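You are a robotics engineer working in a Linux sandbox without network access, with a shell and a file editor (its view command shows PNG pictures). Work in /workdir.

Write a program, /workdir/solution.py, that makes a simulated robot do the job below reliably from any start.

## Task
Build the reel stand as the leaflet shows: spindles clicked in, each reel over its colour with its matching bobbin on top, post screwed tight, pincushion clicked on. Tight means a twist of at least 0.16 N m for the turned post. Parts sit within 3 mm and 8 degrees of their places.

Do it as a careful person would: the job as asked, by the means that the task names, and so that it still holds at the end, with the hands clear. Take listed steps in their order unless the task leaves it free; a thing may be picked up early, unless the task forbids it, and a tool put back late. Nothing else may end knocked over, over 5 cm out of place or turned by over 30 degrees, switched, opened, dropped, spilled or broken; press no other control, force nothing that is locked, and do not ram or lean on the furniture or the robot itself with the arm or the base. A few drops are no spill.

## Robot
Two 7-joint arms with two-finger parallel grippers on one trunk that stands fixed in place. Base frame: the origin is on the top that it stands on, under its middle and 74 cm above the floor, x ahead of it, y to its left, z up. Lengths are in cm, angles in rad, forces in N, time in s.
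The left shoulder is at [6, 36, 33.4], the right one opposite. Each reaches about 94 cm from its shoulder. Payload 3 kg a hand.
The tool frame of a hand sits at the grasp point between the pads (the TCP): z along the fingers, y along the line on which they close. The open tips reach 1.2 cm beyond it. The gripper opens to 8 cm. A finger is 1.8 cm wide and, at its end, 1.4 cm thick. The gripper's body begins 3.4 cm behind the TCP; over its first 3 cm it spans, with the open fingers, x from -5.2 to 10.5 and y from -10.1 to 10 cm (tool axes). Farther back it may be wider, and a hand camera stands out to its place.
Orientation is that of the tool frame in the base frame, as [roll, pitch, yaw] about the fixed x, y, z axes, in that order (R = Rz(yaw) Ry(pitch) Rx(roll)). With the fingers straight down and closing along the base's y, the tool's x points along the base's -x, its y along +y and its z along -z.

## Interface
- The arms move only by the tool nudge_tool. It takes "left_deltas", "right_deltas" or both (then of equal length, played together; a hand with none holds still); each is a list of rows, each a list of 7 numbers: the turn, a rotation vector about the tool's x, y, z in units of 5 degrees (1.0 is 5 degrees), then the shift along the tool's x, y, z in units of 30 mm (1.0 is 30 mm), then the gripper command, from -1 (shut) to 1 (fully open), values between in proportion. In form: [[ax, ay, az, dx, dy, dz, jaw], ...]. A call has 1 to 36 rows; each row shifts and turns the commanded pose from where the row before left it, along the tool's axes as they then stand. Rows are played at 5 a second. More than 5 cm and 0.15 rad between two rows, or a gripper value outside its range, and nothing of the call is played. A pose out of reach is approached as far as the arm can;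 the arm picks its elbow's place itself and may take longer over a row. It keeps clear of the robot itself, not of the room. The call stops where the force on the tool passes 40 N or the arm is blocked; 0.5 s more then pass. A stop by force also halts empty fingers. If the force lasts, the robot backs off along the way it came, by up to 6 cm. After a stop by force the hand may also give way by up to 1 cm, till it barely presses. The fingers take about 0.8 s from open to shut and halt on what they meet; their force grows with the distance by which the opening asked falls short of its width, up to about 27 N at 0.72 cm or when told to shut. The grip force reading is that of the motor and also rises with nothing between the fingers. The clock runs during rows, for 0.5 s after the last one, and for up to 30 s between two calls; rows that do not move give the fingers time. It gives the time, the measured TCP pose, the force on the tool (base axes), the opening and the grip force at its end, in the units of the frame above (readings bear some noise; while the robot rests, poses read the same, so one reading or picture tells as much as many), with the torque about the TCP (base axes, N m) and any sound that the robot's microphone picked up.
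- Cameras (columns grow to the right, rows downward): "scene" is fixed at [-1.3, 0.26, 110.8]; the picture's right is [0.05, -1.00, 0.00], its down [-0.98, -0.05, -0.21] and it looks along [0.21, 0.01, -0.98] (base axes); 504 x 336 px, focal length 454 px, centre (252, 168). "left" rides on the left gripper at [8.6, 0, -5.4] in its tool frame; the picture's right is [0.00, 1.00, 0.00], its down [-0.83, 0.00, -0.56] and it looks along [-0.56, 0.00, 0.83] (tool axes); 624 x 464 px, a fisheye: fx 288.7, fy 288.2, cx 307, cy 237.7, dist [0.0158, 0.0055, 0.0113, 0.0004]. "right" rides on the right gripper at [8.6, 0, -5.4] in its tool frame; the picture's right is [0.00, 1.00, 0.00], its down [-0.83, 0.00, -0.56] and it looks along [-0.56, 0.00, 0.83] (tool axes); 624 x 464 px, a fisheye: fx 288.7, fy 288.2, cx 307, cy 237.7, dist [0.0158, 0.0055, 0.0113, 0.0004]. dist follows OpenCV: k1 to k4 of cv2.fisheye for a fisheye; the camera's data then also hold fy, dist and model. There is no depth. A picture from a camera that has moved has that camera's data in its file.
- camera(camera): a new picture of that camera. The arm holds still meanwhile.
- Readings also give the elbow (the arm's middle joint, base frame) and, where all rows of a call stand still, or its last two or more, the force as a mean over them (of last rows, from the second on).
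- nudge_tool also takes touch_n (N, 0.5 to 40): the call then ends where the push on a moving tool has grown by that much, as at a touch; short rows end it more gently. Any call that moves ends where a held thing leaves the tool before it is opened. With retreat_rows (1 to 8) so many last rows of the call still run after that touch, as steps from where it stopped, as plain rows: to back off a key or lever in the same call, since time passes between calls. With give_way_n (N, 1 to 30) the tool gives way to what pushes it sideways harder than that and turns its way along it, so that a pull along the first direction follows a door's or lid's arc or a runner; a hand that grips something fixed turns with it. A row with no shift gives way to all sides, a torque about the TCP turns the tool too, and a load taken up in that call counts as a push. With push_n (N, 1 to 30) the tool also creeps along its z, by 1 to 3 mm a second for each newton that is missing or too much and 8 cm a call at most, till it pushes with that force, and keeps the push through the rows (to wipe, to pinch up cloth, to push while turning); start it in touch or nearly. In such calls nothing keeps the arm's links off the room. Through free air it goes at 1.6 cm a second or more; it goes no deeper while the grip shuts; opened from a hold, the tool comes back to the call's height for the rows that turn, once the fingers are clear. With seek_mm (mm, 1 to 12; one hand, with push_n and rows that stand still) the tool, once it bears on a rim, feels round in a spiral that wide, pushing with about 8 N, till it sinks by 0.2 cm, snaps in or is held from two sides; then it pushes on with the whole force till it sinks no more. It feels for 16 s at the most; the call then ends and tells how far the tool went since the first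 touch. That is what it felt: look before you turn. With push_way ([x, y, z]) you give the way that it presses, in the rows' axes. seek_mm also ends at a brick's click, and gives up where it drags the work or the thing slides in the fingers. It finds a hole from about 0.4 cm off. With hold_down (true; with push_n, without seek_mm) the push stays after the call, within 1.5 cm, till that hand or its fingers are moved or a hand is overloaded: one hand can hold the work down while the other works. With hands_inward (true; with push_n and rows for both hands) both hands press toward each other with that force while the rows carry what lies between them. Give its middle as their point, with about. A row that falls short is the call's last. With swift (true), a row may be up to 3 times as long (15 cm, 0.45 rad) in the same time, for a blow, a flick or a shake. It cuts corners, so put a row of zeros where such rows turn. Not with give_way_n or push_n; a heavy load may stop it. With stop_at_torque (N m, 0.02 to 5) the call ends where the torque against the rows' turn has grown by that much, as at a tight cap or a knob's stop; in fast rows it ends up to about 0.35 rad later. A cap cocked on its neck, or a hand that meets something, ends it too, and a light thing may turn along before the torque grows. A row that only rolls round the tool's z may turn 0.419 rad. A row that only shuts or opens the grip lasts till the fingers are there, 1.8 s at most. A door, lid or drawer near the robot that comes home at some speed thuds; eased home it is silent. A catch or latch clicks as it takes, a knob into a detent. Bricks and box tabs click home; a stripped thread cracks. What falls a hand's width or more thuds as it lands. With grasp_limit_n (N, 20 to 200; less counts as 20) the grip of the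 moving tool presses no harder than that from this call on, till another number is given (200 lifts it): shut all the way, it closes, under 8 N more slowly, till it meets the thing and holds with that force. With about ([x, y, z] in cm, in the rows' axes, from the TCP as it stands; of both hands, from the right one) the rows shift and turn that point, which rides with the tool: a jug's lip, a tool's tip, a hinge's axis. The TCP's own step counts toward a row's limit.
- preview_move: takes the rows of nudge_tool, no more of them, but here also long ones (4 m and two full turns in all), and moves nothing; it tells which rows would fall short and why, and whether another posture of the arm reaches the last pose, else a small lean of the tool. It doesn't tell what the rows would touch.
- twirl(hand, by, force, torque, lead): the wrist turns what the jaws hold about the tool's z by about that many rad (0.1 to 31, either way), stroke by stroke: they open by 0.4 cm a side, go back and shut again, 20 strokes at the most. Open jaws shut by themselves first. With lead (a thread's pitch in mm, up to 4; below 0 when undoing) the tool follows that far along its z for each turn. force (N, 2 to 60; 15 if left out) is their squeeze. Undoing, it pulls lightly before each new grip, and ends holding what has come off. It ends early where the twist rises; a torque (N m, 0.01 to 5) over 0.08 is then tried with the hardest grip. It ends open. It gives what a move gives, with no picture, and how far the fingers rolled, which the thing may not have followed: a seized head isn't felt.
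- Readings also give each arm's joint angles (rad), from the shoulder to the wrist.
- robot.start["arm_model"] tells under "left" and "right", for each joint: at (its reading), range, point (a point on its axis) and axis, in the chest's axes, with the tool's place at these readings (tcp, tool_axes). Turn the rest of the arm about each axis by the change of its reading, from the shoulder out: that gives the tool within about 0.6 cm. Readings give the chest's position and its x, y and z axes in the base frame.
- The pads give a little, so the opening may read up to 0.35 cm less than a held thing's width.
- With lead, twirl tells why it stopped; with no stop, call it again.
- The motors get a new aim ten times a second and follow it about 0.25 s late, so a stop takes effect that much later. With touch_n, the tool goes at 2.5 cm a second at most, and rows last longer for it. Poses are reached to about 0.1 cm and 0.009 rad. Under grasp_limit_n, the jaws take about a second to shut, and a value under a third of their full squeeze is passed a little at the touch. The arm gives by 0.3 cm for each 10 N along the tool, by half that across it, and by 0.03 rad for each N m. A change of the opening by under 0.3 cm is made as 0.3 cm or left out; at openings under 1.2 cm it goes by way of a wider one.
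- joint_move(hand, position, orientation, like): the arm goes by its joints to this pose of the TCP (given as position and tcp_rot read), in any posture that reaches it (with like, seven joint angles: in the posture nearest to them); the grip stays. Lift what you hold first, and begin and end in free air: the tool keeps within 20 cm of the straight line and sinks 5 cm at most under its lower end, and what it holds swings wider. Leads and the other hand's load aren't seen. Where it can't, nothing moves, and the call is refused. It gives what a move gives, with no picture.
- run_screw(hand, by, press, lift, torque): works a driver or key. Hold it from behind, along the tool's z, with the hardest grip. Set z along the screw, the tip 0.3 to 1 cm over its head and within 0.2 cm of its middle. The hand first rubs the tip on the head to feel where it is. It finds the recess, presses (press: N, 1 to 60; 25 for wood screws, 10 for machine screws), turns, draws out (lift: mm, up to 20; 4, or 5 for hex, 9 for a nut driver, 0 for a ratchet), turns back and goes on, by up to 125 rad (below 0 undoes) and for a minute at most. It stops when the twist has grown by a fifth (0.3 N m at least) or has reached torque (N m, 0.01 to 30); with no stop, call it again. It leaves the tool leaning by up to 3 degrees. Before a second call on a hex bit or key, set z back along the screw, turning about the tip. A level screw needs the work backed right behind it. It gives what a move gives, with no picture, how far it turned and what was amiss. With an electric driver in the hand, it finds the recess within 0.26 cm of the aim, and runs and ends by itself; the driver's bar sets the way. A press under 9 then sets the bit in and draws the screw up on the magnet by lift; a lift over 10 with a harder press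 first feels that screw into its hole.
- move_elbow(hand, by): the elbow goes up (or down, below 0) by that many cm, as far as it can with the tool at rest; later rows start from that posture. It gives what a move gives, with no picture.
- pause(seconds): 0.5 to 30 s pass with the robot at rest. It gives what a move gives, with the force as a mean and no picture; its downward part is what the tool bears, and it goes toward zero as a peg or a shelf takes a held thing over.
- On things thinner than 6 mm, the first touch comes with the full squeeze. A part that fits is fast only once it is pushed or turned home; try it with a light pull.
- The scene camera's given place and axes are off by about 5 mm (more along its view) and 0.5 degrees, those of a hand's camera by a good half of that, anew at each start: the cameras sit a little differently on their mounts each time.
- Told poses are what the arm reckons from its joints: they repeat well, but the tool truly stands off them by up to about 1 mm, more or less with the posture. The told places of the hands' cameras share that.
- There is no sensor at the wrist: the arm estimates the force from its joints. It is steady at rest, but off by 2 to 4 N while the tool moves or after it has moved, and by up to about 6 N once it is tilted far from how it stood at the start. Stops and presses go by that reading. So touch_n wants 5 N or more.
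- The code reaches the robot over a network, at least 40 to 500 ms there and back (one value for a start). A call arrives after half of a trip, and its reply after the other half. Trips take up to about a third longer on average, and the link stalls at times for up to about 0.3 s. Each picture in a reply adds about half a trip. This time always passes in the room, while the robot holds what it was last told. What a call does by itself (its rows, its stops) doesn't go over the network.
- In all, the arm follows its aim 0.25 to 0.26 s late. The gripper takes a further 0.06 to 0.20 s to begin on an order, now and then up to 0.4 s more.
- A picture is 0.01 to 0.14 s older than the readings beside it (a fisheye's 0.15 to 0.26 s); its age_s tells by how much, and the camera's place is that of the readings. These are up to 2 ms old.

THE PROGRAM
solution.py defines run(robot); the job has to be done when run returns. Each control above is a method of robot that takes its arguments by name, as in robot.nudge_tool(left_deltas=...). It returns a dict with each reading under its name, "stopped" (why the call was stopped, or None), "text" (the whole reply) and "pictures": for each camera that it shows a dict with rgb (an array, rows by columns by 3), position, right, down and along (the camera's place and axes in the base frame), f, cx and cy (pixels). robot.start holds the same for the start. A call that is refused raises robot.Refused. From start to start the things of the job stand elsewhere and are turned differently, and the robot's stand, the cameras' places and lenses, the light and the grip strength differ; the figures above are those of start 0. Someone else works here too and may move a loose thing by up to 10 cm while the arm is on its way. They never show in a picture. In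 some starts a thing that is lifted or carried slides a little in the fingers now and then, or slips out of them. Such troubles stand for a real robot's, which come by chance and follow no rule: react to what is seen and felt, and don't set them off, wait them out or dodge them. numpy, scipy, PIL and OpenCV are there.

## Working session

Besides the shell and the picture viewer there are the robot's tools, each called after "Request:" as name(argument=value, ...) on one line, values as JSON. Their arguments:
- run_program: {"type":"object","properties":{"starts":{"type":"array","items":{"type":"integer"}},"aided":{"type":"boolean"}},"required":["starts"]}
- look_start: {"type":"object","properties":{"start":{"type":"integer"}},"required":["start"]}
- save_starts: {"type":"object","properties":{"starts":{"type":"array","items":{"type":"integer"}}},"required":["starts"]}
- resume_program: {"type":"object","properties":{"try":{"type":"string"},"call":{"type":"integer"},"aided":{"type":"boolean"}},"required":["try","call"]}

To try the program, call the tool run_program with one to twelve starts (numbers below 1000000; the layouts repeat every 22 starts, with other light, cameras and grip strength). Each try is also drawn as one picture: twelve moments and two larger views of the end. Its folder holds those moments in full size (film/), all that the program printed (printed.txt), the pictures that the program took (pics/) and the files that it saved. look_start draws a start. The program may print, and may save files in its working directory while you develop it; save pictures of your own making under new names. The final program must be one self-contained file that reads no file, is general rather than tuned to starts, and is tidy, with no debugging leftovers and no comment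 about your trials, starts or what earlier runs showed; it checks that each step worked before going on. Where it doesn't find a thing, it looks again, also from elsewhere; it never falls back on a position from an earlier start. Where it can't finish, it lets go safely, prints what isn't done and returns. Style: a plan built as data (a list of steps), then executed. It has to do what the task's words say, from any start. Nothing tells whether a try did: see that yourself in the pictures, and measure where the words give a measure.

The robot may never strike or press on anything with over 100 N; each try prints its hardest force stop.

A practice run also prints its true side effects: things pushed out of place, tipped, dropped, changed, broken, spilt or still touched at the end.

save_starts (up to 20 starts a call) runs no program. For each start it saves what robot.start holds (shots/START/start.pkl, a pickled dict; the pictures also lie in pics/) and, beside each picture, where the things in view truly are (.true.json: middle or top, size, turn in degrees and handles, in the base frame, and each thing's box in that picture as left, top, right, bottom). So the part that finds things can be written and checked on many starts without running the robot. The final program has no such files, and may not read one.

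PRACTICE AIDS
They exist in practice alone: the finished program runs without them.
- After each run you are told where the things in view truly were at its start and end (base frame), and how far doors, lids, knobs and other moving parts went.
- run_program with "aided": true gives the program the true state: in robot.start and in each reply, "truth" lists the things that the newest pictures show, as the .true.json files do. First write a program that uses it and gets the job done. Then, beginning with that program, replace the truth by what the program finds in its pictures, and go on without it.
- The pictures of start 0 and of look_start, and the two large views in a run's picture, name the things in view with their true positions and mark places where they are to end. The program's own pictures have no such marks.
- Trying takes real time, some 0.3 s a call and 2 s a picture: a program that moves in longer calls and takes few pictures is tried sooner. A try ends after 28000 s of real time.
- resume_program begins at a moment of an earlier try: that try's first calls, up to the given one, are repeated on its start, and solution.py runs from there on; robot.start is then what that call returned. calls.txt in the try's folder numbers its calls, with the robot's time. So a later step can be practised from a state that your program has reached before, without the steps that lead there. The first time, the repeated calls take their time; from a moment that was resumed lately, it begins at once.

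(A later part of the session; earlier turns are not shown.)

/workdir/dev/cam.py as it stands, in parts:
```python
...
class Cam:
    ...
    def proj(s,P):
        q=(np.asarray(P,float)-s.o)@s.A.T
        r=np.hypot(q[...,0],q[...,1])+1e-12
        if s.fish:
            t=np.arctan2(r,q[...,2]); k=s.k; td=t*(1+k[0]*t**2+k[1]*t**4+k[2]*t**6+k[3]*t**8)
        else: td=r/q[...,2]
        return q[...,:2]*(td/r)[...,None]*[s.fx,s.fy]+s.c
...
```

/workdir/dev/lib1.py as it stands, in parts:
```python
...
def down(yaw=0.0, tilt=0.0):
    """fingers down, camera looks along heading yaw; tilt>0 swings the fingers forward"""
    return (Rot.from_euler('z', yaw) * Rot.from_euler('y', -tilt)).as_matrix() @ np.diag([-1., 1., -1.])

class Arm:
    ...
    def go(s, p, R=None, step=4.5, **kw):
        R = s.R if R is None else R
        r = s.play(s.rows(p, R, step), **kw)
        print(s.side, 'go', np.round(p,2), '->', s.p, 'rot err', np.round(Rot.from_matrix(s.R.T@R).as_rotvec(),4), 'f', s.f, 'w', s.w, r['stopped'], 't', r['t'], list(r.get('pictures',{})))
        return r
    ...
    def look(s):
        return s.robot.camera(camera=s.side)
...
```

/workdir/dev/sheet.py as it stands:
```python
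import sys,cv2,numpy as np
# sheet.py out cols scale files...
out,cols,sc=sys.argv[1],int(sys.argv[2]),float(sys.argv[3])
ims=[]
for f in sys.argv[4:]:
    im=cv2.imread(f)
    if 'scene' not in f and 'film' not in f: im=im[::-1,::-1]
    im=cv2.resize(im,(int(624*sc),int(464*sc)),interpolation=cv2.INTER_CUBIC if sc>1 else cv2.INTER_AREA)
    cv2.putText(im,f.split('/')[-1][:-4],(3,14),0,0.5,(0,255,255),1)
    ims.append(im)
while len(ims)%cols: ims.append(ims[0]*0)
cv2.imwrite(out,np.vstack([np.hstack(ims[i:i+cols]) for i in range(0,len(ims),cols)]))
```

Request:
run_program(starts=[0,1,2,4,6,9,10,13,14,17,18,21], aided=true)

```text
start 0: the program ran to its end; ended at 21 s after 14 calls; force stops 0; side effects: none; picture: runs/007_start0/film.png
truly, at the start (base frame, cm): stepped base middle [26.5, -1.9, 2.4], turned -114.0 degrees; red reel middle [40.7, 17.8, 2.3], turned -166.0 degrees; red bobbin middle [13.9, -24.8, 0.6], turned -168.0 degrees; yellow reel middle [17.5, 18.3, 2.3], turned 157.0 degrees; yellow bobbin middle [18.3, -20.3, 0.6], turned -160.0 degrees; green reel middle [20.8, 35.1, 2.3], turned 166.0 degrees; green bobbin middle [26.2, -19.7, 0.6], turned 176.0 degrees; blue reel middle [20.6, 24.7, 2.3], turned -166.0 degrees; blue bobbin middle [28.7, -27.2, 0.6], turned 178.0 degrees; purple reel middle [30.9, 17.6, 2.3], turned 175.0 degrees; purple bobbin middle [24.3, -24.4, 0.6], turned 160.0 degrees; pink reel middle [27.4, 25.0, 2.3], turned 155.0 degrees; pink bobbin middle [42.9, -8.8, 0.6], turned 161.0 degrees; spindle middle [36.3, -23.2, 5.4], turned -163.0 degrees; spindle middle [37.5, -27.2, 5.4], turned -163.0 degrees; spindle middle [38.8, -31.3, 5.4], turned -163.0 degrees
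truly, at the end (base frame, cm): stepped base middle [26.5, -1.9, 2.4], turned -114.0 degrees; red reel middle [40.7, 17.8, 2.3], turned -166.0 degrees; red bobbin middle [13.9, -24.8, 0.6], turned -168.0 degrees; yellow reel middle [17.5, 18.3, 2.3], turned 157.0 degrees; yellow bobbin middle [18.3, -20.3, 0.6], turned -160.0 degrees; green reel middle [20.8, 35.1, 2.3], turned 166.0 degrees; green bobbin middle [26.2, -19.7, 0.6], turned 176.0 degrees; blue reel middle [20.6, 24.7, 2.3], turned -166.0 degrees; blue bobbin middle [28.7, -27.2, 0.6], turned 178.0 degrees; purple reel middle [30.9, 17.6, 2.3], turned 175.0 degrees; purple bobbin middle [24.3, -24.4, 0.6], turned 160.0 degrees; pink reel middle [27.4, 25.0, 2.3], turned 155.0 degrees; pink bobbin middle [42.9, -8.8, 0.6], turned 161.0 degrees; spindle middle [36.3, -23.2, 5.4], turned -163.0 degrees; spindle middle [37.5, -27.2, 5.4], turned -163.0 degrees; spindle middle [38.8, -31.3, 5.4], turned -163.0 degrees

start 1: the program ran to its end; ended at 24 s after 14 calls; force stops 0; side effects: none; picture: runs/007_start1/film.png
truly, at the start (base frame, cm): stepped base middle [22.0, -3.3, 2.4], turned -92.0 degrees; red reel middle [28.6, 24.0, 2.3], turned 164.0 degrees; yellow reel middle [12.5, 15.4, 2.3], turned -155.0 degrees; yellow bobbin middle [31.8, -35.9, 0.6], turned -148.0 degrees; green reel middle [22.4, 31.5, 2.3], turned -172.0 degrees; blue reel middle [37.0, 19.2, 2.3], turned -148.0 degrees; blue bobbin middle [32.7, -13.2, 0.6], turned -154.0 degrees; purple reel middle [35.4, 12.9, 2.3], turned -180.0 degrees; purple bobbin middle [28.1, -28.9, 0.6], turned -152.0 degrees; pink reel middle [17.8, 23.6, 2.3], turned 172.0 degrees; pink bobbin middle [37.6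, -7.6, 0.6], turned 168.0 degrees; spindle middle [33.4, -18.1, 5.4], turned -179.0 degrees; spindle middle [33.5, -22.3, 5.4], turned -179.0 degrees; spindle middle [33.6, -26.5, 5.4], turned -179.0 degrees; spindle middle [37.6, -18.0, 5.4], turned -179.0 degrees; spindle middle [37.7, -22.2, 5.4], turned -179.0 degrees
truly, at the end (base frame, cm): stepped base middle [22.0, -3.3, 2.4], turned -92.0 degrees; red reel middle [28.6, 24.0, 2.3], turned 164.0 degrees; red bobbin middle [14.8, -24.2, 0.6], turned 177.0 degrees; yellow reel middle [12.5, 15.4, 2.3], turned -155.0 degrees; yellow bobbin middle [31.8, -35.9, 0.6], turned -148.0 degrees; green reel middle [22.4, 31.5, 2.3], turned -172.0 degrees; green bobbin middle [11.1, -17.2, 0.6], turned 147.0 degrees; blue reel middle [37.0, 19.2, 2.3], turned -148.0 degrees; blue bobbin middle [32.7, -13.2, 0.6], turned -154.0 degrees; purple reel middle [35.4, 12.9, 2.3], turned -180.0 degrees; purple bobbin middle [28.1, -28.9, 0.6], turned -152.0 degrees; pink reel middle [17.8, 23.6, 2.3], turned 172.0 degrees; pink bobbin middle [37.6, -7.6, 0.6], turned 168.0 degrees; spindle middle [33.4, -18.1, 5.4], turned -179.0 degrees; spindle middle [33.5, -22.3, 5.4], turned -179.0 degrees; spindle middle [33.6, -26.5, 5.4], turned -179.0 degrees

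start 2: the program ran to its end; ended at 28 s after 14 calls; force stops 0; side effects: none; picture: runs/007_start2/film.png
truly, at the start (base frame, cm): stepped base middle [30.7, -0.6, 2.4], turned -77.0 degrees; red reel middle [29.1, 27.2, 2.3], turned -176.0 degrees; red bobbin middle [9.5, -19.1, 0.6], turned 158.0 degrees; yellow reel middle [18.2, 16.7, 2.3], turned -180.0 degrees; yellow bobbin middle [14.5, -23.4, 0.6], turned -160.0 degrees; green reel middle [22.4, 36.0, 2.3], turned -160.0 degrees; green bobbin middle [14.8, -10.9, 0.6], turned -166.0 degrees; blue reel middle [28.8, 35.4, 2.3], turned 176.0 degrees; blue bobbin middle [29.0, -26.3, 0.6], turned -178.0 degrees; purple reel middle [15.8, 10.2, 2.3], turned -165.0 degrees; purple bobbin middle [20.8, -21.8, 0.6], turned 146.0 degrees; pink reel middle [9.1, 13.7, 2.3], turned 155.0 degrees; pink bobbin middle [28.7, -20.8, 0.6], turned -176.0 degrees; spindle middle [34.6, -23.4, 5.4], turned -171.0 degrees; spindle middle [35.3, -27.6, 5.4], turned -171.0 degrees; spindle middle [36.0, -31.7, 5.4], turned -171.0 degrees
truly, at the end (base frame, cm): stepped base middle [30.7, -0.6, 2.4], turned -77.0 degrees; red reel middle [29.1, 27.2, 2.3], turned -176.0 degrees; red bobbin middle [9.5, -19.1, 0.6], turned 158.0 degrees; yellow reel middle [18.2, 16.7, 2.3], turned -180.0 degrees; yellow bobbin middle [14.5, -23.4, 0.6], turned -160.0 degrees; green reel middle [22.4, 36.0, 2.3], turned -160.0 degrees; green bobbin middle [14.8, -10.9, 0.6], turned -166.0 degrees; blue reel middle [28.8, 35.4, 2.3], turned 176.0 degrees; blue bobbin middle [29.0, -26.3, 0.6], turned -178.0 degrees; purple reel middle [15.8, 10.2, 2.3], turned -165.0 degrees; purple bobbin middle [20.8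, -21.8, 0.6], turned 146.0 degrees; pink reel middle [9.1, 13.7, 2.3], turned 155.0 degrees; pink bobbin middle [28.7, -20.8, 0.6], turned -176.0 degrees; spindle middle [34.6, -23.4, 5.4], turned -171.0 degrees; spindle middle [35.3, -27.6, 5.4], turned -171.0 degrees; spindle middle [36.0, -31.7, 5.4], turned -171.0 degrees

start 4: the program ran to its end; ended at 21 s after 14 calls; force stops 0; side effects: none; picture: runs/007_start4/film.png
truly, at the start (base frame, cm): stepped base middle [33.9, 0.1, 2.4], turned -97.0 degrees; red reel middle [33.7, 25.6, 2.3], turned 159.0 degrees; red bobbin middle [16.8, -30.8, 0.6], turned 165.0 degrees; yellow reel middle [12.3, 5.1, 2.3], turned 167.0 degrees; yellow bobbin middle [30.1, -34.9, 0.6], turned -164.0 degrees; green reel middle [29.0, 37.4, 2.3], turned 180.0 degrees; green bobbin middle [16.2, -17.1, 0.6], turned 178.0 degrees; blue reel middle [30.5, 31.5, 2.3], turned -171.0 degrees; blue bobbin middle [28.5, -26.5, 0.6], turned -169.0 degrees; purple reel middle [20.7, 11.1, 2.3], turned -173.0 degrees; purple bobbin middle [25.7, -18.0, 0.6], turned -159.0 degrees; pink reel middle [16.2, 26.2, 2.3], turned -157.0 degrees; pink bobbin middle [21.5, -23.5, 0.6], turned -153.0 degrees; spindle middle [35.9, -24.7, 5.4], turned -172.0 degrees; spindle middle [36.4, -28.8, 5.4], turned -172.0 degrees; spindle middle [37.0, -33.0, 5.4], turned -172.0 degrees
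truly, at the end (base frame, cm): stepped base middle [33.9, 0.1, 2.4], turned -97.0 degrees; red reel middle [33.7, 25.6, 2.3], turned 159.0 degrees; red bobbin middle [16.8, -30.8, 0.6], turned 165.0 degrees; yellow reel middle [12.3, 5.1, 2.3], turned 167.0 degrees; yellow bobbin middle [30.1, -34.9, 0.6], turned -164.0 degrees; green reel middle [29.0, 37.4, 2.3], turned 180.0 degrees; green bobbin middle [16.2, -17.1, 0.6], turned 178.0 degrees; blue reel middle [30.5, 31.5, 2.3], turned -171.0 degrees; blue bobbin middle [28.5, -26.5, 0.6], turned -169.0 degrees; purple reel middle [20.7, 11.1, 2.3], turned -173.0 degrees; purple bobbin middle [25.7, -18.0, 0.6], turned -159.0 degrees; pink reel middle [16.2, 26.2, 2.3], turned -157.0 degrees; pink bobbin middle [21.5, -23.5, 0.6], turned -153.0 degrees; spindle middle [35.9, -24.7, 5.4], turned -172.0 degrees; spindle middle [36.4, -28.8, 5.4], turned -172.0 degrees; spindle middle [37.0, -33.0, 5.4], turned -172.0 degrees

start 6: the program ran to its end; ended at 23 s after 14 calls; force stops 0; side effects: none; picture: runs/007_start6/film.png
truly, at the start (base frame, cm): stepped base middle [22.2, -0.6, 2.4], turned -64.0 degrees; red reel middle [32.6, 25.7, 2.3], turned 173.0 degrees; red bobbin middle [14.2, -28.1, 0.6], turned -157.0 degrees; yellow reel middle [12.3, 18.9, 2.3], turned 154.0 degrees; yellow bobbin middle [26.7, -34.7, 0.6], turned 165.0 degrees; green reel middle [21.9, 35.4, 2.3], turned 157.0 degrees; green bobbin middle [15.1, -19.8, 0.6], turned 149.0 degrees; blue reel middle [32.2, 35.5, 2.3], turned 149.0 degrees; blue bobbin middle [25.4, -27.5, 0.6], turned 147.0 degrees; purple reel middle [22.0, 20.0, 2.3], turned 157.0 degrees; purple bobbin middle [20.2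, -29.8, 0.6], turned 162.0 degrees; pink reel middle [24.1, 29.0, 2.3], turned 163.0 degrees; pink bobbin middle [21.8, -18.8, 0.6], turned -170.0 degrees; spindle middle [31.8, -20.0, 5.4], turned -175.0 degrees; spindle middle [32.2, -24.1, 5.4], turned -175.0 degrees; spindle middle [32.5, -28.3, 5.4], turned -175.0 degrees
truly, at the end (base frame, cm): stepped base middle [22.2, -0.6, 2.4], turned -64.0 degrees; red reel middle [32.6, 25.7, 2.3], turned 173.0 degrees; red bobbin middle [14.2, -28.1, 0.6], turned -157.0 degrees; yellow reel middle [12.3, 18.9, 2.3], turned 154.0 degrees; yellow bobbin middle [26.7, -34.7, 0.6], turned 165.0 degrees; green reel middle [21.9, 35.4, 2.3], turned 157.0 degrees; green bobbin middle [15.1, -19.8, 0.6], turned 149.0 degrees; blue reel middle [32.2, 35.5, 2.3], turned 149.0 degrees; blue bobbin middle [25.4, -27.5, 0.6], turned 147.0 degrees; purple reel middle [22.0, 20.0, 2.3], turned 157.0 degrees; purple bobbin middle [20.2, -29.8, 0.6], turned 162.0 degrees; pink reel middle [24.1, 29.0, 2.3], turned 163.0 degrees; pink bobbin middle [21.8, -18.8, 0.6], turned -170.0 degrees; spindle middle [31.8, -20.0, 5.4], turned -175.0 degrees; spindle middle [32.2, -24.1, 5.4], turned -175.0 degrees; spindle middle [32.5, -28.3, 5.4], turned -175.0 degrees

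start 9: the program ran to its end; ended at 22 s after 14 calls; force stops 0; side effects: none; picture: runs/007_start9/film.png
truly, at the start (base frame, cm): stepped base middle [33.4, -0.2, 2.4], turned -87.0 degrees; red reel middle [32.4, 24.6, 2.3], turned 177.0 degrees; red bobbin middle [30.4, -36.6, 0.6], turned 179.0 degrees; yellow reel middle [27.3, 19.0, 2.3], turned 173.0 degrees; yellow bobbin middle [20.1, -17.8, 0.6], turned -174.0 degrees; green reel middle [22.1, 36.3, 2.3], turned -159.0 degrees; green bobbin middle [18.2, -13.4, 0.6], turned -167.0 degrees; blue reel middle [31.3, 31.7, 2.3], turned -172.0 degrees; blue bobbin middle [18.8, -26.0, 0.6], turned -174.0 degrees; purple reel middle [34.2, 18.2, 2.3], turned 163.0 degrees; purple bobbin middle [24.8, -20.3, 0.6], turned -178.0 degrees; pink reel middle [15.5, 21.7, 2.3], turned 148.0 degrees; pink bobbin middle [39.8, -17.2, 0.6], turned 178.0 degrees; spindle middle [38.1, -22.6, 5.4], turned 161.0 degrees; spindle middle [36.7, -26.6, 5.4], turned 161.0 degrees; spindle middle [35.4, -30.6, 5.4], turned 161.0 degrees
truly, at the end (base frame, cm): stepped base middle [33.4, -0.2, 2.4], turned -87.0 degrees; red reel middle [32.4, 24.6, 2.3], turned 177.0 degrees; red bobbin middle [30.4, -36.6, 0.6], turned 179.0 degrees; yellow reel middle [27.3, 19.0, 2.3], turned 173.0 degrees; yellow bobbin middle [20.1, -17.8, 0.6], turned -174.0 degrees; green reel middle [22.1, 36.3, 2.3], turned -159.0 degrees; green bobbin middle [18.2, -13.4, 0.6], turned -167.0 degrees; blue reel middle [31.3, 31.7, 2.3], turned -172.0 degrees; blue bobbin middle [18.8, -26.0, 0.6], turned -174.0 degrees; purple reel middle [34.2, 18.2, 2.3], turned 163.0 degrees; purple bobbin middle [24.8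, -20.3, 0.6], turned -178.0 degrees; pink reel middle [15.5, 21.7, 2.3], turned 148.0 degrees; pink bobbin middle [39.8, -17.2, 0.6], turned 178.0 degrees; spindle middle [38.1, -22.6, 5.4], turned 161.0 degrees; spindle middle [36.7, -26.6, 5.4], turned 161.0 degrees; spindle middle [35.4, -30.6, 5.4], turned 161.0 degrees

start 10: the program ran to its end; ended at 22 s after 14 calls; force stops 0; side effects: none; picture: runs/007_start10/film.png
truly, at the start (base frame, cm): stepped base middle [34.5, -0.2, 2.4], turned -73.0 degrees; red reel middle [33.4, 25.6, 2.3], turned -177.0 degrees; red bobbin middle [16.9, -20.7, 0.6], turned 174.0 degrees; yellow reel middle [16.7, 17.7, 2.3], turned 161.0 degrees; yellow bobbin middle [21.2, -30.0, 0.6], turned -171.0 degrees; green reel middle [20.7, 35.3, 2.3], turned -175.0 degrees; green bobbin middle [13.8, -7.1, 0.6], turned 147.0 degrees; blue reel middle [30.9, 31.6, 2.3], turned 167.0 degrees; blue bobbin middle [30.0, -29.8, 0.6], turned 161.0 degrees; purple reel middle [33.5, 20.2, 2.3], turned -173.0 degrees; purple bobbin middle [13.5, -25.2, 0.6], turned -149.0 degrees; pink reel middle [24.0, 26.2, 2.3], turned 167.0 degrees; pink bobbin middle [19.7, -7.7, 0.6], turned -145.0 degrees; spindle middle [37.2, -24.5, 5.4], turned -154.0 degrees; spindle middle [39.0, -28.3, 5.4], turned -154.0 degrees; spindle middle [40.9, -32.1, 5.4], turned -154.0 degrees
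truly, at the end (base frame, cm): stepped base middle [34.5, -0.2, 2.4], turned -73.0 degrees; red reel middle [33.4, 25.6, 2.3], turned -177.0 degrees; red bobbin middle [16.9, -20.7, 0.6], turned 174.0 degrees; yellow reel middle [16.7, 17.7, 2.3], turned 161.0 degrees; yellow bobbin middle [21.2, -30.0, 0.6], turned -171.0 degrees; green reel middle [20.7, 35.3, 2.3], turned -175.0 degrees; green bobbin middle [13.8, -7.1, 0.6], turned 147.0 degrees; blue reel middle [30.9, 31.6, 2.3], turned 167.0 degrees; blue bobbin middle [30.0, -29.8, 0.6], turned 161.0 degrees; purple reel middle [33.5, 20.2, 2.3], turned -173.0 degrees; purple bobbin middle [13.5, -25.2, 0.6], turned -149.0 degrees; pink reel middle [24.0, 26.2, 2.3], turned 167.0 degrees; pink bobbin middle [19.7, -7.7, 0.6], turned -145.0 degrees; spindle middle [37.2, -24.5, 5.4], turned -154.0 degrees; spindle middle [39.0, -28.3, 5.4], turned -154.0 degrees; spindle middle [40.9, -32.1, 5.4], turned -154.0 degrees

start 13: the program ran to its end; ended at 23 s after 14 calls; force stops 0; side effects: none; picture: runs/007_start13/film.png
truly, at the start (base frame, cm): stepped base middle [26.8, 0.2, 2.4], turned -90.0 degrees; red reel middle [32.3, 26.2, 2.3], turned -174.0 degrees; red bobbin middle [13.8, -18.4, 0.6], turned -156.0 degrees; yellow reel middle [14.3, 19.7, 2.3], turned 160.0 degrees; yellow bobbin middle [25.9, -34.9, 0.6], turned 150.0 degrees; green reel middle [28.0, 37.8, 2.3], turned -170.0 degrees; green bobbin middle [9.4, -13.1, 0.6], turned 160.0 degrees; blue reel middle [22.7, 31.4, 2.3], turned -173.0 degrees; blue bobbin middle [26.9, -25.8, 0.6], turned 168.0 degrees; purple reel middle [29.9, 17.8, 2.3], turned -179.0 degrees; purple bobbin middle [15.4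, -27.6, 0.6], turned 141.0 degrees; pink reel middle [23.9, 21.0, 2.3], turned -160.0 degrees; pink bobbin middle [16.0, -11.9, 0.6], turned -159.0 degrees; spindle middle [31.8, -18.5, 5.4], turned -176.0 degrees; spindle middle [32.0, -22.7, 5.4], turned -176.0 degrees; spindle middle [32.3, -26.9, 5.4], turned -176.0 degrees
truly, at the end (base frame, cm): stepped base middle [26.8, 0.2, 2.4], turned -90.0 degrees; red reel middle [32.3, 26.2, 2.3], turned -174.0 degrees; red bobbin middle [13.8, -18.4, 0.6], turned -156.0 degrees; yellow reel middle [14.3, 19.7, 2.3], turned 160.0 degrees; yellow bobbin middle [25.9, -34.9, 0.6], turned 150.0 degrees; green reel middle [28.0, 37.8, 2.3], turned -170.0 degrees; green bobbin middle [9.4, -13.1, 0.6], turned 160.0 degrees; blue reel middle [22.7, 31.4, 2.3], turned -173.0 degrees; blue bobbin middle [26.9, -25.8, 0.6], turned 168.0 degrees; purple reel middle [29.9, 17.8, 2.3], turned -179.0 degrees; purple bobbin middle [15.4, -27.6, 0.6], turned 141.0 degrees; pink reel middle [23.9, 21.0, 2.3], turned -160.0 degrees; pink bobbin middle [16.0, -11.9, 0.6], turned -159.0 degrees; spindle middle [31.8, -18.5, 5.4], turned -176.0 degrees; spindle middle [32.0, -22.7, 5.4], turned -176.0 degrees; spindle middle [32.3, -26.9, 5.4], turned -176.0 degrees

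start 14: the program ran to its end; ended at 27 s after 14 calls; force stops 0; side effects: none; picture: runs/007_start14/film.png
truly, at the start (base frame, cm): stepped base middle [29.8, 0.8, 2.4], turned -92.0 degrees; red reel middle [38.7, 20.6, 2.3], turned -151.0 degrees; red bobbin middle [30.2, -36.1, 0.6], turned -154.0 degrees; yellow reel middle [18.7, 21.4, 2.3], turned 150.0 degrees; yellow bobbin middle [20.0, -21.3, 0.6], turned -148.0 degrees; green reel middle [19.4, 35.3, 2.3], turned -147.0 degrees; green bobbin middle [20.9, -16.6, 0.6], turned 160.0 degrees; blue reel middle [33.5, 28.4, 2.3], turned 166.0 degrees; blue bobbin middle [40.4, -15.5, 0.6], turned 147.0 degrees; purple reel middle [26.8, 19.0, 2.3], turned 175.0 degrees; purple bobbin middle [28.3, -25.6, 0.6], turned 176.0 degrees; pink reel middle [27.0, 26.7, 2.3], turned -155.0 degrees; pink bobbin middle [33.1, -16.1, 0.6], turned -170.0 degrees; spindle middle [36.7, -22.2, 5.4], turned 169.0 degrees; spindle middle [35.9, -26.4, 5.4], turned 169.0 degrees; spindle middle [35.1, -30.5, 5.4], turned 169.0 degrees
truly, at the end (base frame, cm): stepped base middle [29.8, 0.8, 2.4], turned -92.0 degrees; red reel middle [38.7, 20.6, 2.3], turned -151.0 degrees; red bobbin middle [30.2, -36.1, 0.6], turned -154.0 degrees; yellow reel middle [18.7, 21.4, 2.3], turned 150.0 degrees; yellow bobbin middle [20.0, -21.3, 0.6], turned -148.0 degrees; green reel middle [19.4, 35.3, 2.3], turned -147.0 degrees; green bobbin middle [20.9, -16.6, 0.6], turned 160.0 degrees; blue reel middle [33.5, 28.4, 2.3], turned 166.0 degrees; blue bobbin middle [40.4, -15.5, 0.6], turned 147.0 degrees; purple reel middle [26.8, 19.0, 2.3], turned 175.0 degrees; purple bobbin middle [28.3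, -25.6, 0.6], turned 176.0 degrees; pink reel middle [27.0, 26.7, 2.3], turned -155.0 degrees; pink bobbin middle [33.1, -16.1, 0.6], turned -170.0 degrees; spindle middle [36.7, -22.2, 5.4], turned 169.0 degrees; spindle middle [35.9, -26.4, 5.4], turned 169.0 degrees; spindle middle [35.1, -30.5, 5.4], turned 169.0 degrees

start 17: the program ran to its end; ended at 25 s after 14 calls; force stops 0; side effects: none; picture: runs/007_start17/film.png
truly, at the start (base frame, cm): stepped base middle [31.9, -1.8, 2.4], turned -96.0 degrees; red reel middle [42.0, 26.7, 2.3], turned 178.0 degrees; red bobbin middle [18.7, -31.1, 0.6], turned -175.0 degrees; yellow reel middle [12.4, 10.0, 2.3], turned -180.0 degrees; yellow bobbin middle [24.0, -36.0, 0.6], turned -153.0 degrees; green reel middle [15.8, 27.0, 2.3], turned 169.0 degrees; green bobbin middle [19.4, -18.0, 0.6], turned 156.0 degrees; blue reel middle [29.6, 33.5, 2.3], turned -156.0 degrees; blue bobbin middle [29.1, -28.4, 0.6], turned -168.0 degrees; purple reel middle [30.6, 18.3, 2.3], turned 150.0 degrees; purple bobbin middle [24.0, -25.0, 0.6], turned -160.0 degrees; pink reel middle [23.7, 25.2, 2.3], turned 147.0 degrees; pink bobbin middle [20.9, -13.0, 0.6], turned 156.0 degrees; spindle middle [38.6, -21.4, 5.4], turned 179.0 degrees; spindle middle [38.5, -25.6, 5.4], turned 179.0 degrees; spindle middle [38.5, -29.8, 5.4], turned 179.0 degrees
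truly, at the end (base frame, cm): stepped base middle [31.9, -1.8, 2.4], turned -96.0 degrees; red reel middle [42.0, 26.7, 2.3], turned 178.0 degrees; red bobbin middle [18.7, -31.1, 0.6], turned -175.0 degrees; yellow reel middle [12.4, 10.0, 2.3], turned -180.0 degrees; yellow bobbin middle [24.0, -36.0, 0.6], turned -153.0 degrees; green reel middle [15.8, 27.0, 2.3], turned 169.0 degrees; green bobbin middle [19.4, -18.0, 0.6], turned 156.0 degrees; blue reel middle [29.6, 33.5, 2.3], turned -156.0 degrees; blue bobbin middle [29.1, -28.4, 0.6], turned -168.0 degrees; purple reel middle [30.6, 18.3, 2.3], turned 150.0 degrees; purple bobbin middle [24.0, -25.0, 0.6], turned -160.0 degrees; pink reel middle [23.7, 25.2, 2.3], turned 147.0 degrees; pink bobbin middle [20.9, -13.0, 0.6], turned 156.0 degrees; spindle middle [38.6, -21.4, 5.4], turned 179.0 degrees; spindle middle [38.5, -25.6, 5.4], turned 179.0 degrees; spindle middle [38.5, -29.8, 5.4], turned 179.0 degrees

start 18: the program ran to its end; ended at 22 s after 14 calls; force stops 0; side effects: none; picture: runs/007_start18/film.png
truly, at the start (base frame, cm): stepped base middle [35.9, 0.1, 2.4], turned -104.0 degrees; red reel middle [21.1, 12.2, 2.3], turned 179.0 degrees; red bobbin middle [25.9, -33.6, 0.6], turned 153.0 degrees; yellow reel middle [25.2, 19.1, 2.3], turned 151.0 degrees; yellow bobbin middle [30.1, -32.0, 0.6], turned -178.0 degrees; green reel middle [19.7, 33.6, 2.3], turned 170.0 degrees; green bobbin middle [22.7, -19.7, 0.6], turned -158.0 degrees; blue reel middle [34.7, 27.8, 2.3], turned 176.0 degrees; purple reel middle [37.2, 22.0, 2.3], turned 152.0 degrees; pink reel middle [14.6, 13.9, 2.3], turned 173.0 degrees; pink bobbin middle [29.7, -22.8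, 0.6], turned 171.0 degrees; spindle middle [35.7, -24.7, 5.4], turned -152.0 degrees; spindle middle [37.7, -28.4, 5.4], turned -152.0 degrees; spindle middle [39.6, -32.1, 5.4], turned -152.0 degrees; spindle middle [39.4, -22.7, 5.4], turned -152.0 degrees; spindle middle [41.4, -26.4, 5.4], turned -152.0 degrees
truly, at the end (base frame, cm): stepped base middle [35.9, 0.1, 2.4], turned -104.0 degrees; red reel middle [21.1, 12.2, 2.3], turned 179.0 degrees; red bobbin middle [25.9, -33.6, 0.6], turned 153.0 degrees; yellow reel middle [25.2, 19.1, 2.3], turned 151.0 degrees; yellow bobbin middle [30.1, -32.0, 0.6], turned -178.0 degrees; green reel middle [19.7, 33.6, 2.3], turned 170.0 degrees; green bobbin middle [22.7, -19.7, 0.6], turned -158.0 degrees; blue reel middle [34.7, 27.8, 2.3], turned 176.0 degrees; blue bobbin middle [18.4, -12.7, 0.6], turned 167.0 degrees; purple reel middle [37.2, 22.0, 2.3], turned 152.0 degrees; purple bobbin middle [13.8, -13.6, 0.6], turned 164.0 degrees; pink reel middle [14.6, 13.9, 2.3], turned 173.0 degrees; pink bobbin middle [29.7, -22.8, 0.6], turned 171.0 degrees; spindle middle [35.7, -24.7, 5.4], turned -152.0 degrees; spindle middle [37.7, -28.4, 5.4], turned -152.0 degrees; spindle middle [39.6, -32.1, 5.4], turned -152.0 degrees

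start 21: the program ran to its end; ended at 22 s after 14 calls; force stops 0; side effects: none; picture: runs/007_start21/film.png
truly, at the start (base frame, cm): stepped base middle [24.6, -0.5, 2.4], turned -91.0 degrees; red reel middle [35.4, 22.4, 2.3], turned -140.0 degrees; red bobbin middle [8.7, -23.9, 0.6], turned -179.0 degrees; yellow reel middle [14.2, 13.9, 2.3], turned -163.0 degrees; yellow bobbin middle [22.8, -30.2, 0.6], turned -171.0 degrees; green reel middle [11.3, 20.0, 2.3], turned 144.0 degrees; green bobbin middle [12.9, -20.8, 0.6], turned 152.0 degrees; blue reel middle [25.8, 34.8, 2.3], turned -158.0 degrees; blue bobbin middle [15.1, -26.3, 0.6], turned -156.0 degrees; purple reel middle [29.2, 19.2, 2.3], turned 166.0 degrees; purple bobbin middle [17.3, -20.0, 0.6], turned 153.0 degrees; pink reel middle [19.8, 20.7, 2.3], turned -155.0 degrees; pink bobbin middle [13.5, -7.4, 0.6], turned -144.0 degrees; spindle middle [31.9, -25.3, 5.4], turned 175.0 degrees; spindle middle [31.6, -29.5, 5.4], turned 175.0 degrees; spindle middle [31.3, -33.7, 5.4], turned 175.0 degrees
truly, at the end (base frame, cm): stepped base middle [24.6, -0.5, 2.4], turned -91.0 degrees; red reel middle [35.4, 22.4, 2.3], turned -140.0 degrees; red bobbin middle [8.7, -23.9, 0.6], turned -179.0 degrees; yellow reel middle [14.2, 13.9, 2.3], turned -163.0 degrees; yellow bobbin middle [22.8, -30.2, 0.6], turned -171.0 degrees; green reel middle [11.3, 20.0, 2.3], turned 144.0 degrees; green bobbin middle [12.9, -20.8, 0.6], turned 152.0 degrees; blue reel middle [25.8, 34.8, 2.3], turned -158.0 degrees; blue bobbin middle [15.1, -26.3, 0.6], turned -156.0 degrees; purple reel middle [29.2, 19.2, 2.3], turned 166.0 degrees; purple bobbin middle [17.3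, -20.0, 0.6], turned 153.0 degrees; pink reel middle [19.8, 20.7, 2.3], turned -155.0 degrees; pink bobbin middle [13.5, -7.4, 0.6], turned -144.0 degrees; spindle middle [31.9, -25.3, 5.4], turned 175.0 degrees; spindle middle [31.6, -29.5, 5.4], turned 175.0 degrees; spindle middle [31.3, -33.7, 5.4], turned 175.0 degrees
```

```bash
cd /workdir; ls runs/007_start0/pics/*.png | xargs -n1 basename | tr '\n' ' '; python3 dev/sheet.py tmp/a.jpg 3 0.8 $(for s in 4 14 9; do ls runs/007_start$s/pics/*left.png | sed -n 2p; done;  for s in 4 14 9; do ls runs/007_start$s/pics/*right.png | sed -n 2p; done)
python3 - <<'EOF'
import sys,glob; sys.path.insert(0,'dev')
from cam import *
np.set_printoptions(precision=2,suppress=True,linewidth=220)
cols=['red','yellow','green','blue','purple','pink']
S={}
for s in [0,1,2,4,6,9,10,13,14,17,18,21]:
    T={t['name']:t for c in ['scene','left','right'] for t in json.load(open(f'shots/{s}/pics/000_{c}.true.json'))['things']}
    b=T['stepped base']; a=np.radians(b['yaw']); u=np.array([np.cos(a),np.sin(a)]); v=np.array([-u[1],u[0]])
    for f in sorted(glob.glob(f'runs/007_start{s}/pics/*t.png'))[2:]:
        c=Cam(f)
        def med(P):
            m=np.round(c.proj(P)).astype(int); ok=(m[:,0]>30)&(m[:,0]<590)&(m[:,1]>0)&(m[:,1]<315)
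            return np.median(c.bgr[m[ok,1],m[ok,0]],0)[::-1] if ok.mean()>0.3 else np.full(3,np.nan)
        g=np.mgrid[10:40,-20:20].reshape(2,-1).T+[0,c.o[1]/2]; tab=med(np.c_[g,np.zeros(len(g))]); S.setdefault('table',[]).append(tab)
        an=np.arange(24)/24*2*np.pi
        ring=lambda p,r,z: np.c_[p[0]+r*np.cos(an),p[1]+r*np.sin(an),an*0+z]
        k=np.array([195,170,120])/tab
        for i,n in enumerate(cols):
            S.setdefault(n+' disc',[]).append(k*med(ring(b['centre'][:2]+u*(-10.5+6.05*(i%3))+v*(3 if i<3 else -3),1.5,4.7 if i<3 else 2.2)))
            for kind,z,r in (('reel',4.5,.8),('bobbin',1.2,.7)):
                if n+' '+kind in T and abs(T[n+' '+kind]['centre'][1]-c.o[1])<18 and T[n+' '+kind]['centre'][0]<38: S.setdefault(n+' '+kind,[]).append(k*med(ring(T[n+' '+kind]['centre'],r,z)))
for k,v in S.items():
    v=np.array(v); v=v[~np.isnan(v[:,0])]; h=cv2.cvtColor((v[None]/255).astype(np.float32),cv2.COLOR_RGB2HSV)[0]; h[:,0]=(h[:,0]+100)%360-100
    print(k,np.median(v,0).round(),np.percentile(h,2,0),np.percentile(h,98,0))
EOF
```

```text
000_left.png 000_right.png 000_scene.png 007_left.png 009_left.png 013_right.png 015_right.png table [198. 171. 126.] [34.08  0.25  0.67] [43.14  0.43  0.9 ]
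red disc [207.  81.  71.] [2.43 0.63 0.77] [11.11  0.68  0.89]
yellow disc [234. 214.  77.] [50.07  0.62  0.81] [57.46  0.71  1.  ]
yellow reel [231. 213.  90.] [49.95  0.52  0.88] [54.36  0.67  0.96]
green disc [ 97. 173.  86.] [94.13  0.48  0.61] [119.25   0.54   0.75]
green reel [103. 171.  95.] [74.12  0.33  0.64] [117.35   0.52   0.72]
blue disc [ 72. 110. 173.] [212.81   0.26   0.52] [227.     0.66   0.75]
blue reel [105. 130. 179.] [82.56  0.17  0.65] [225.11   0.64   0.75]
purple disc [133.  83. 153.] [-86.65   0.37   0.52] [-39.09   0.52   0.65]
purple reel [152. 109. 167.] [-85.26   0.19   0.58] [-23.98   0.47   0.73]
pink disc [228. 176. 184.] [-20.94   0.19   0.8 ] [11.91  0.34  0.95]
pink reel [235. 188. 195.] [-19.35   0.14   0.89] [13.65  0.26  0.97]
red bobbin [187.  72.  62.] [3.49 0.6  0.6 ] [6.09 0.72 0.8 ]
yellow bobbin [220. 202.  80.] [47.63  0.56  0.8 ] [52.92  0.69  0.93]
green bobbin [ 96. 163.  85.] [98.49  0.43  0.5 ] [116.88   0.52   0.69]
blue bobbin [ 81. 111. 160.] [206.62   0.4    0.51] [219.72   0.58   0.69]
purple bobbin [129.  82. 140.] [-83.78   0.31   0.49] [-36.01   0.48   0.62]
red reel [206. 104.  85.] [3.58 0.43 0.77] [28.68  0.67  0.89]
pink bobbin [224. 180. 178.] [-16.8    0.19   0.74] [22.7   0.28  0.93]
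```

View /workdir/tmp/a.jpg

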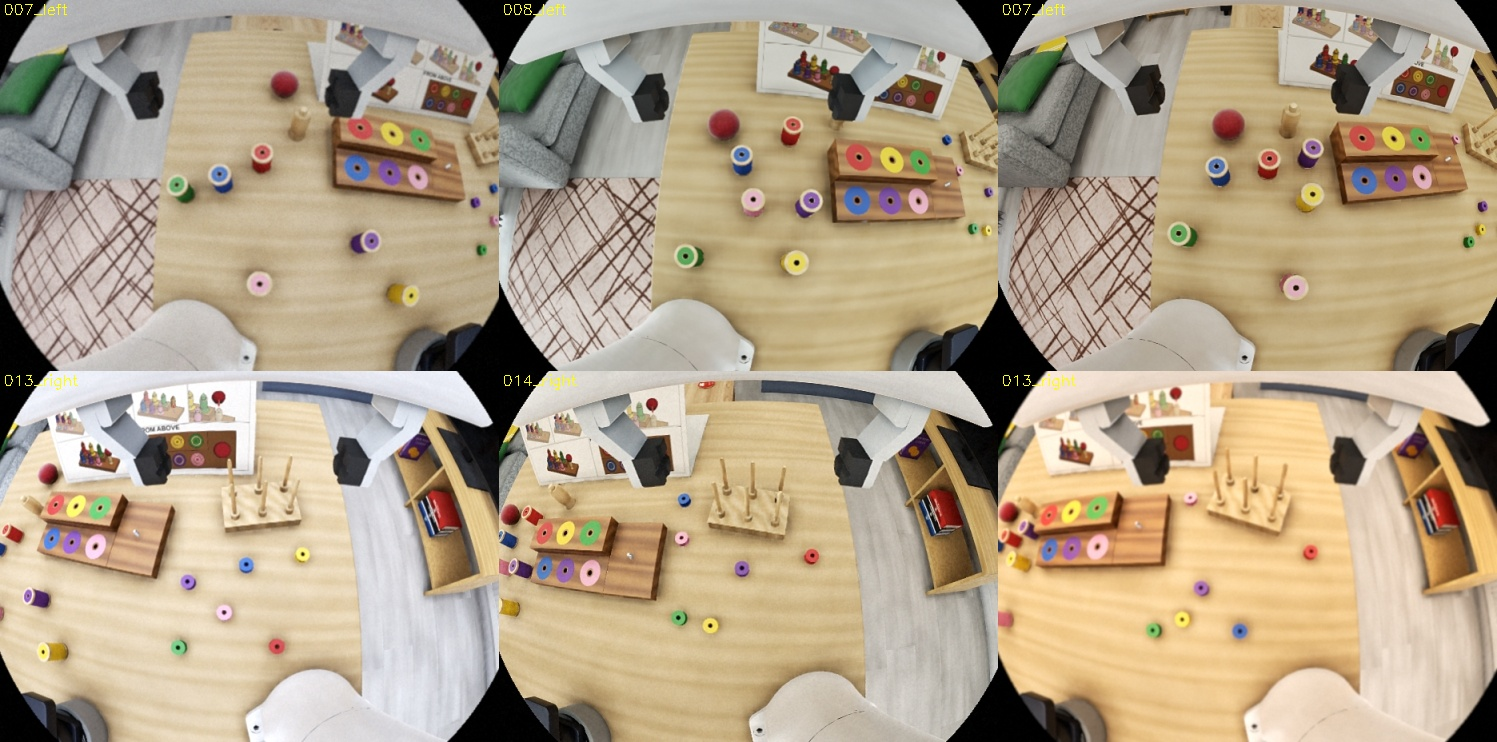

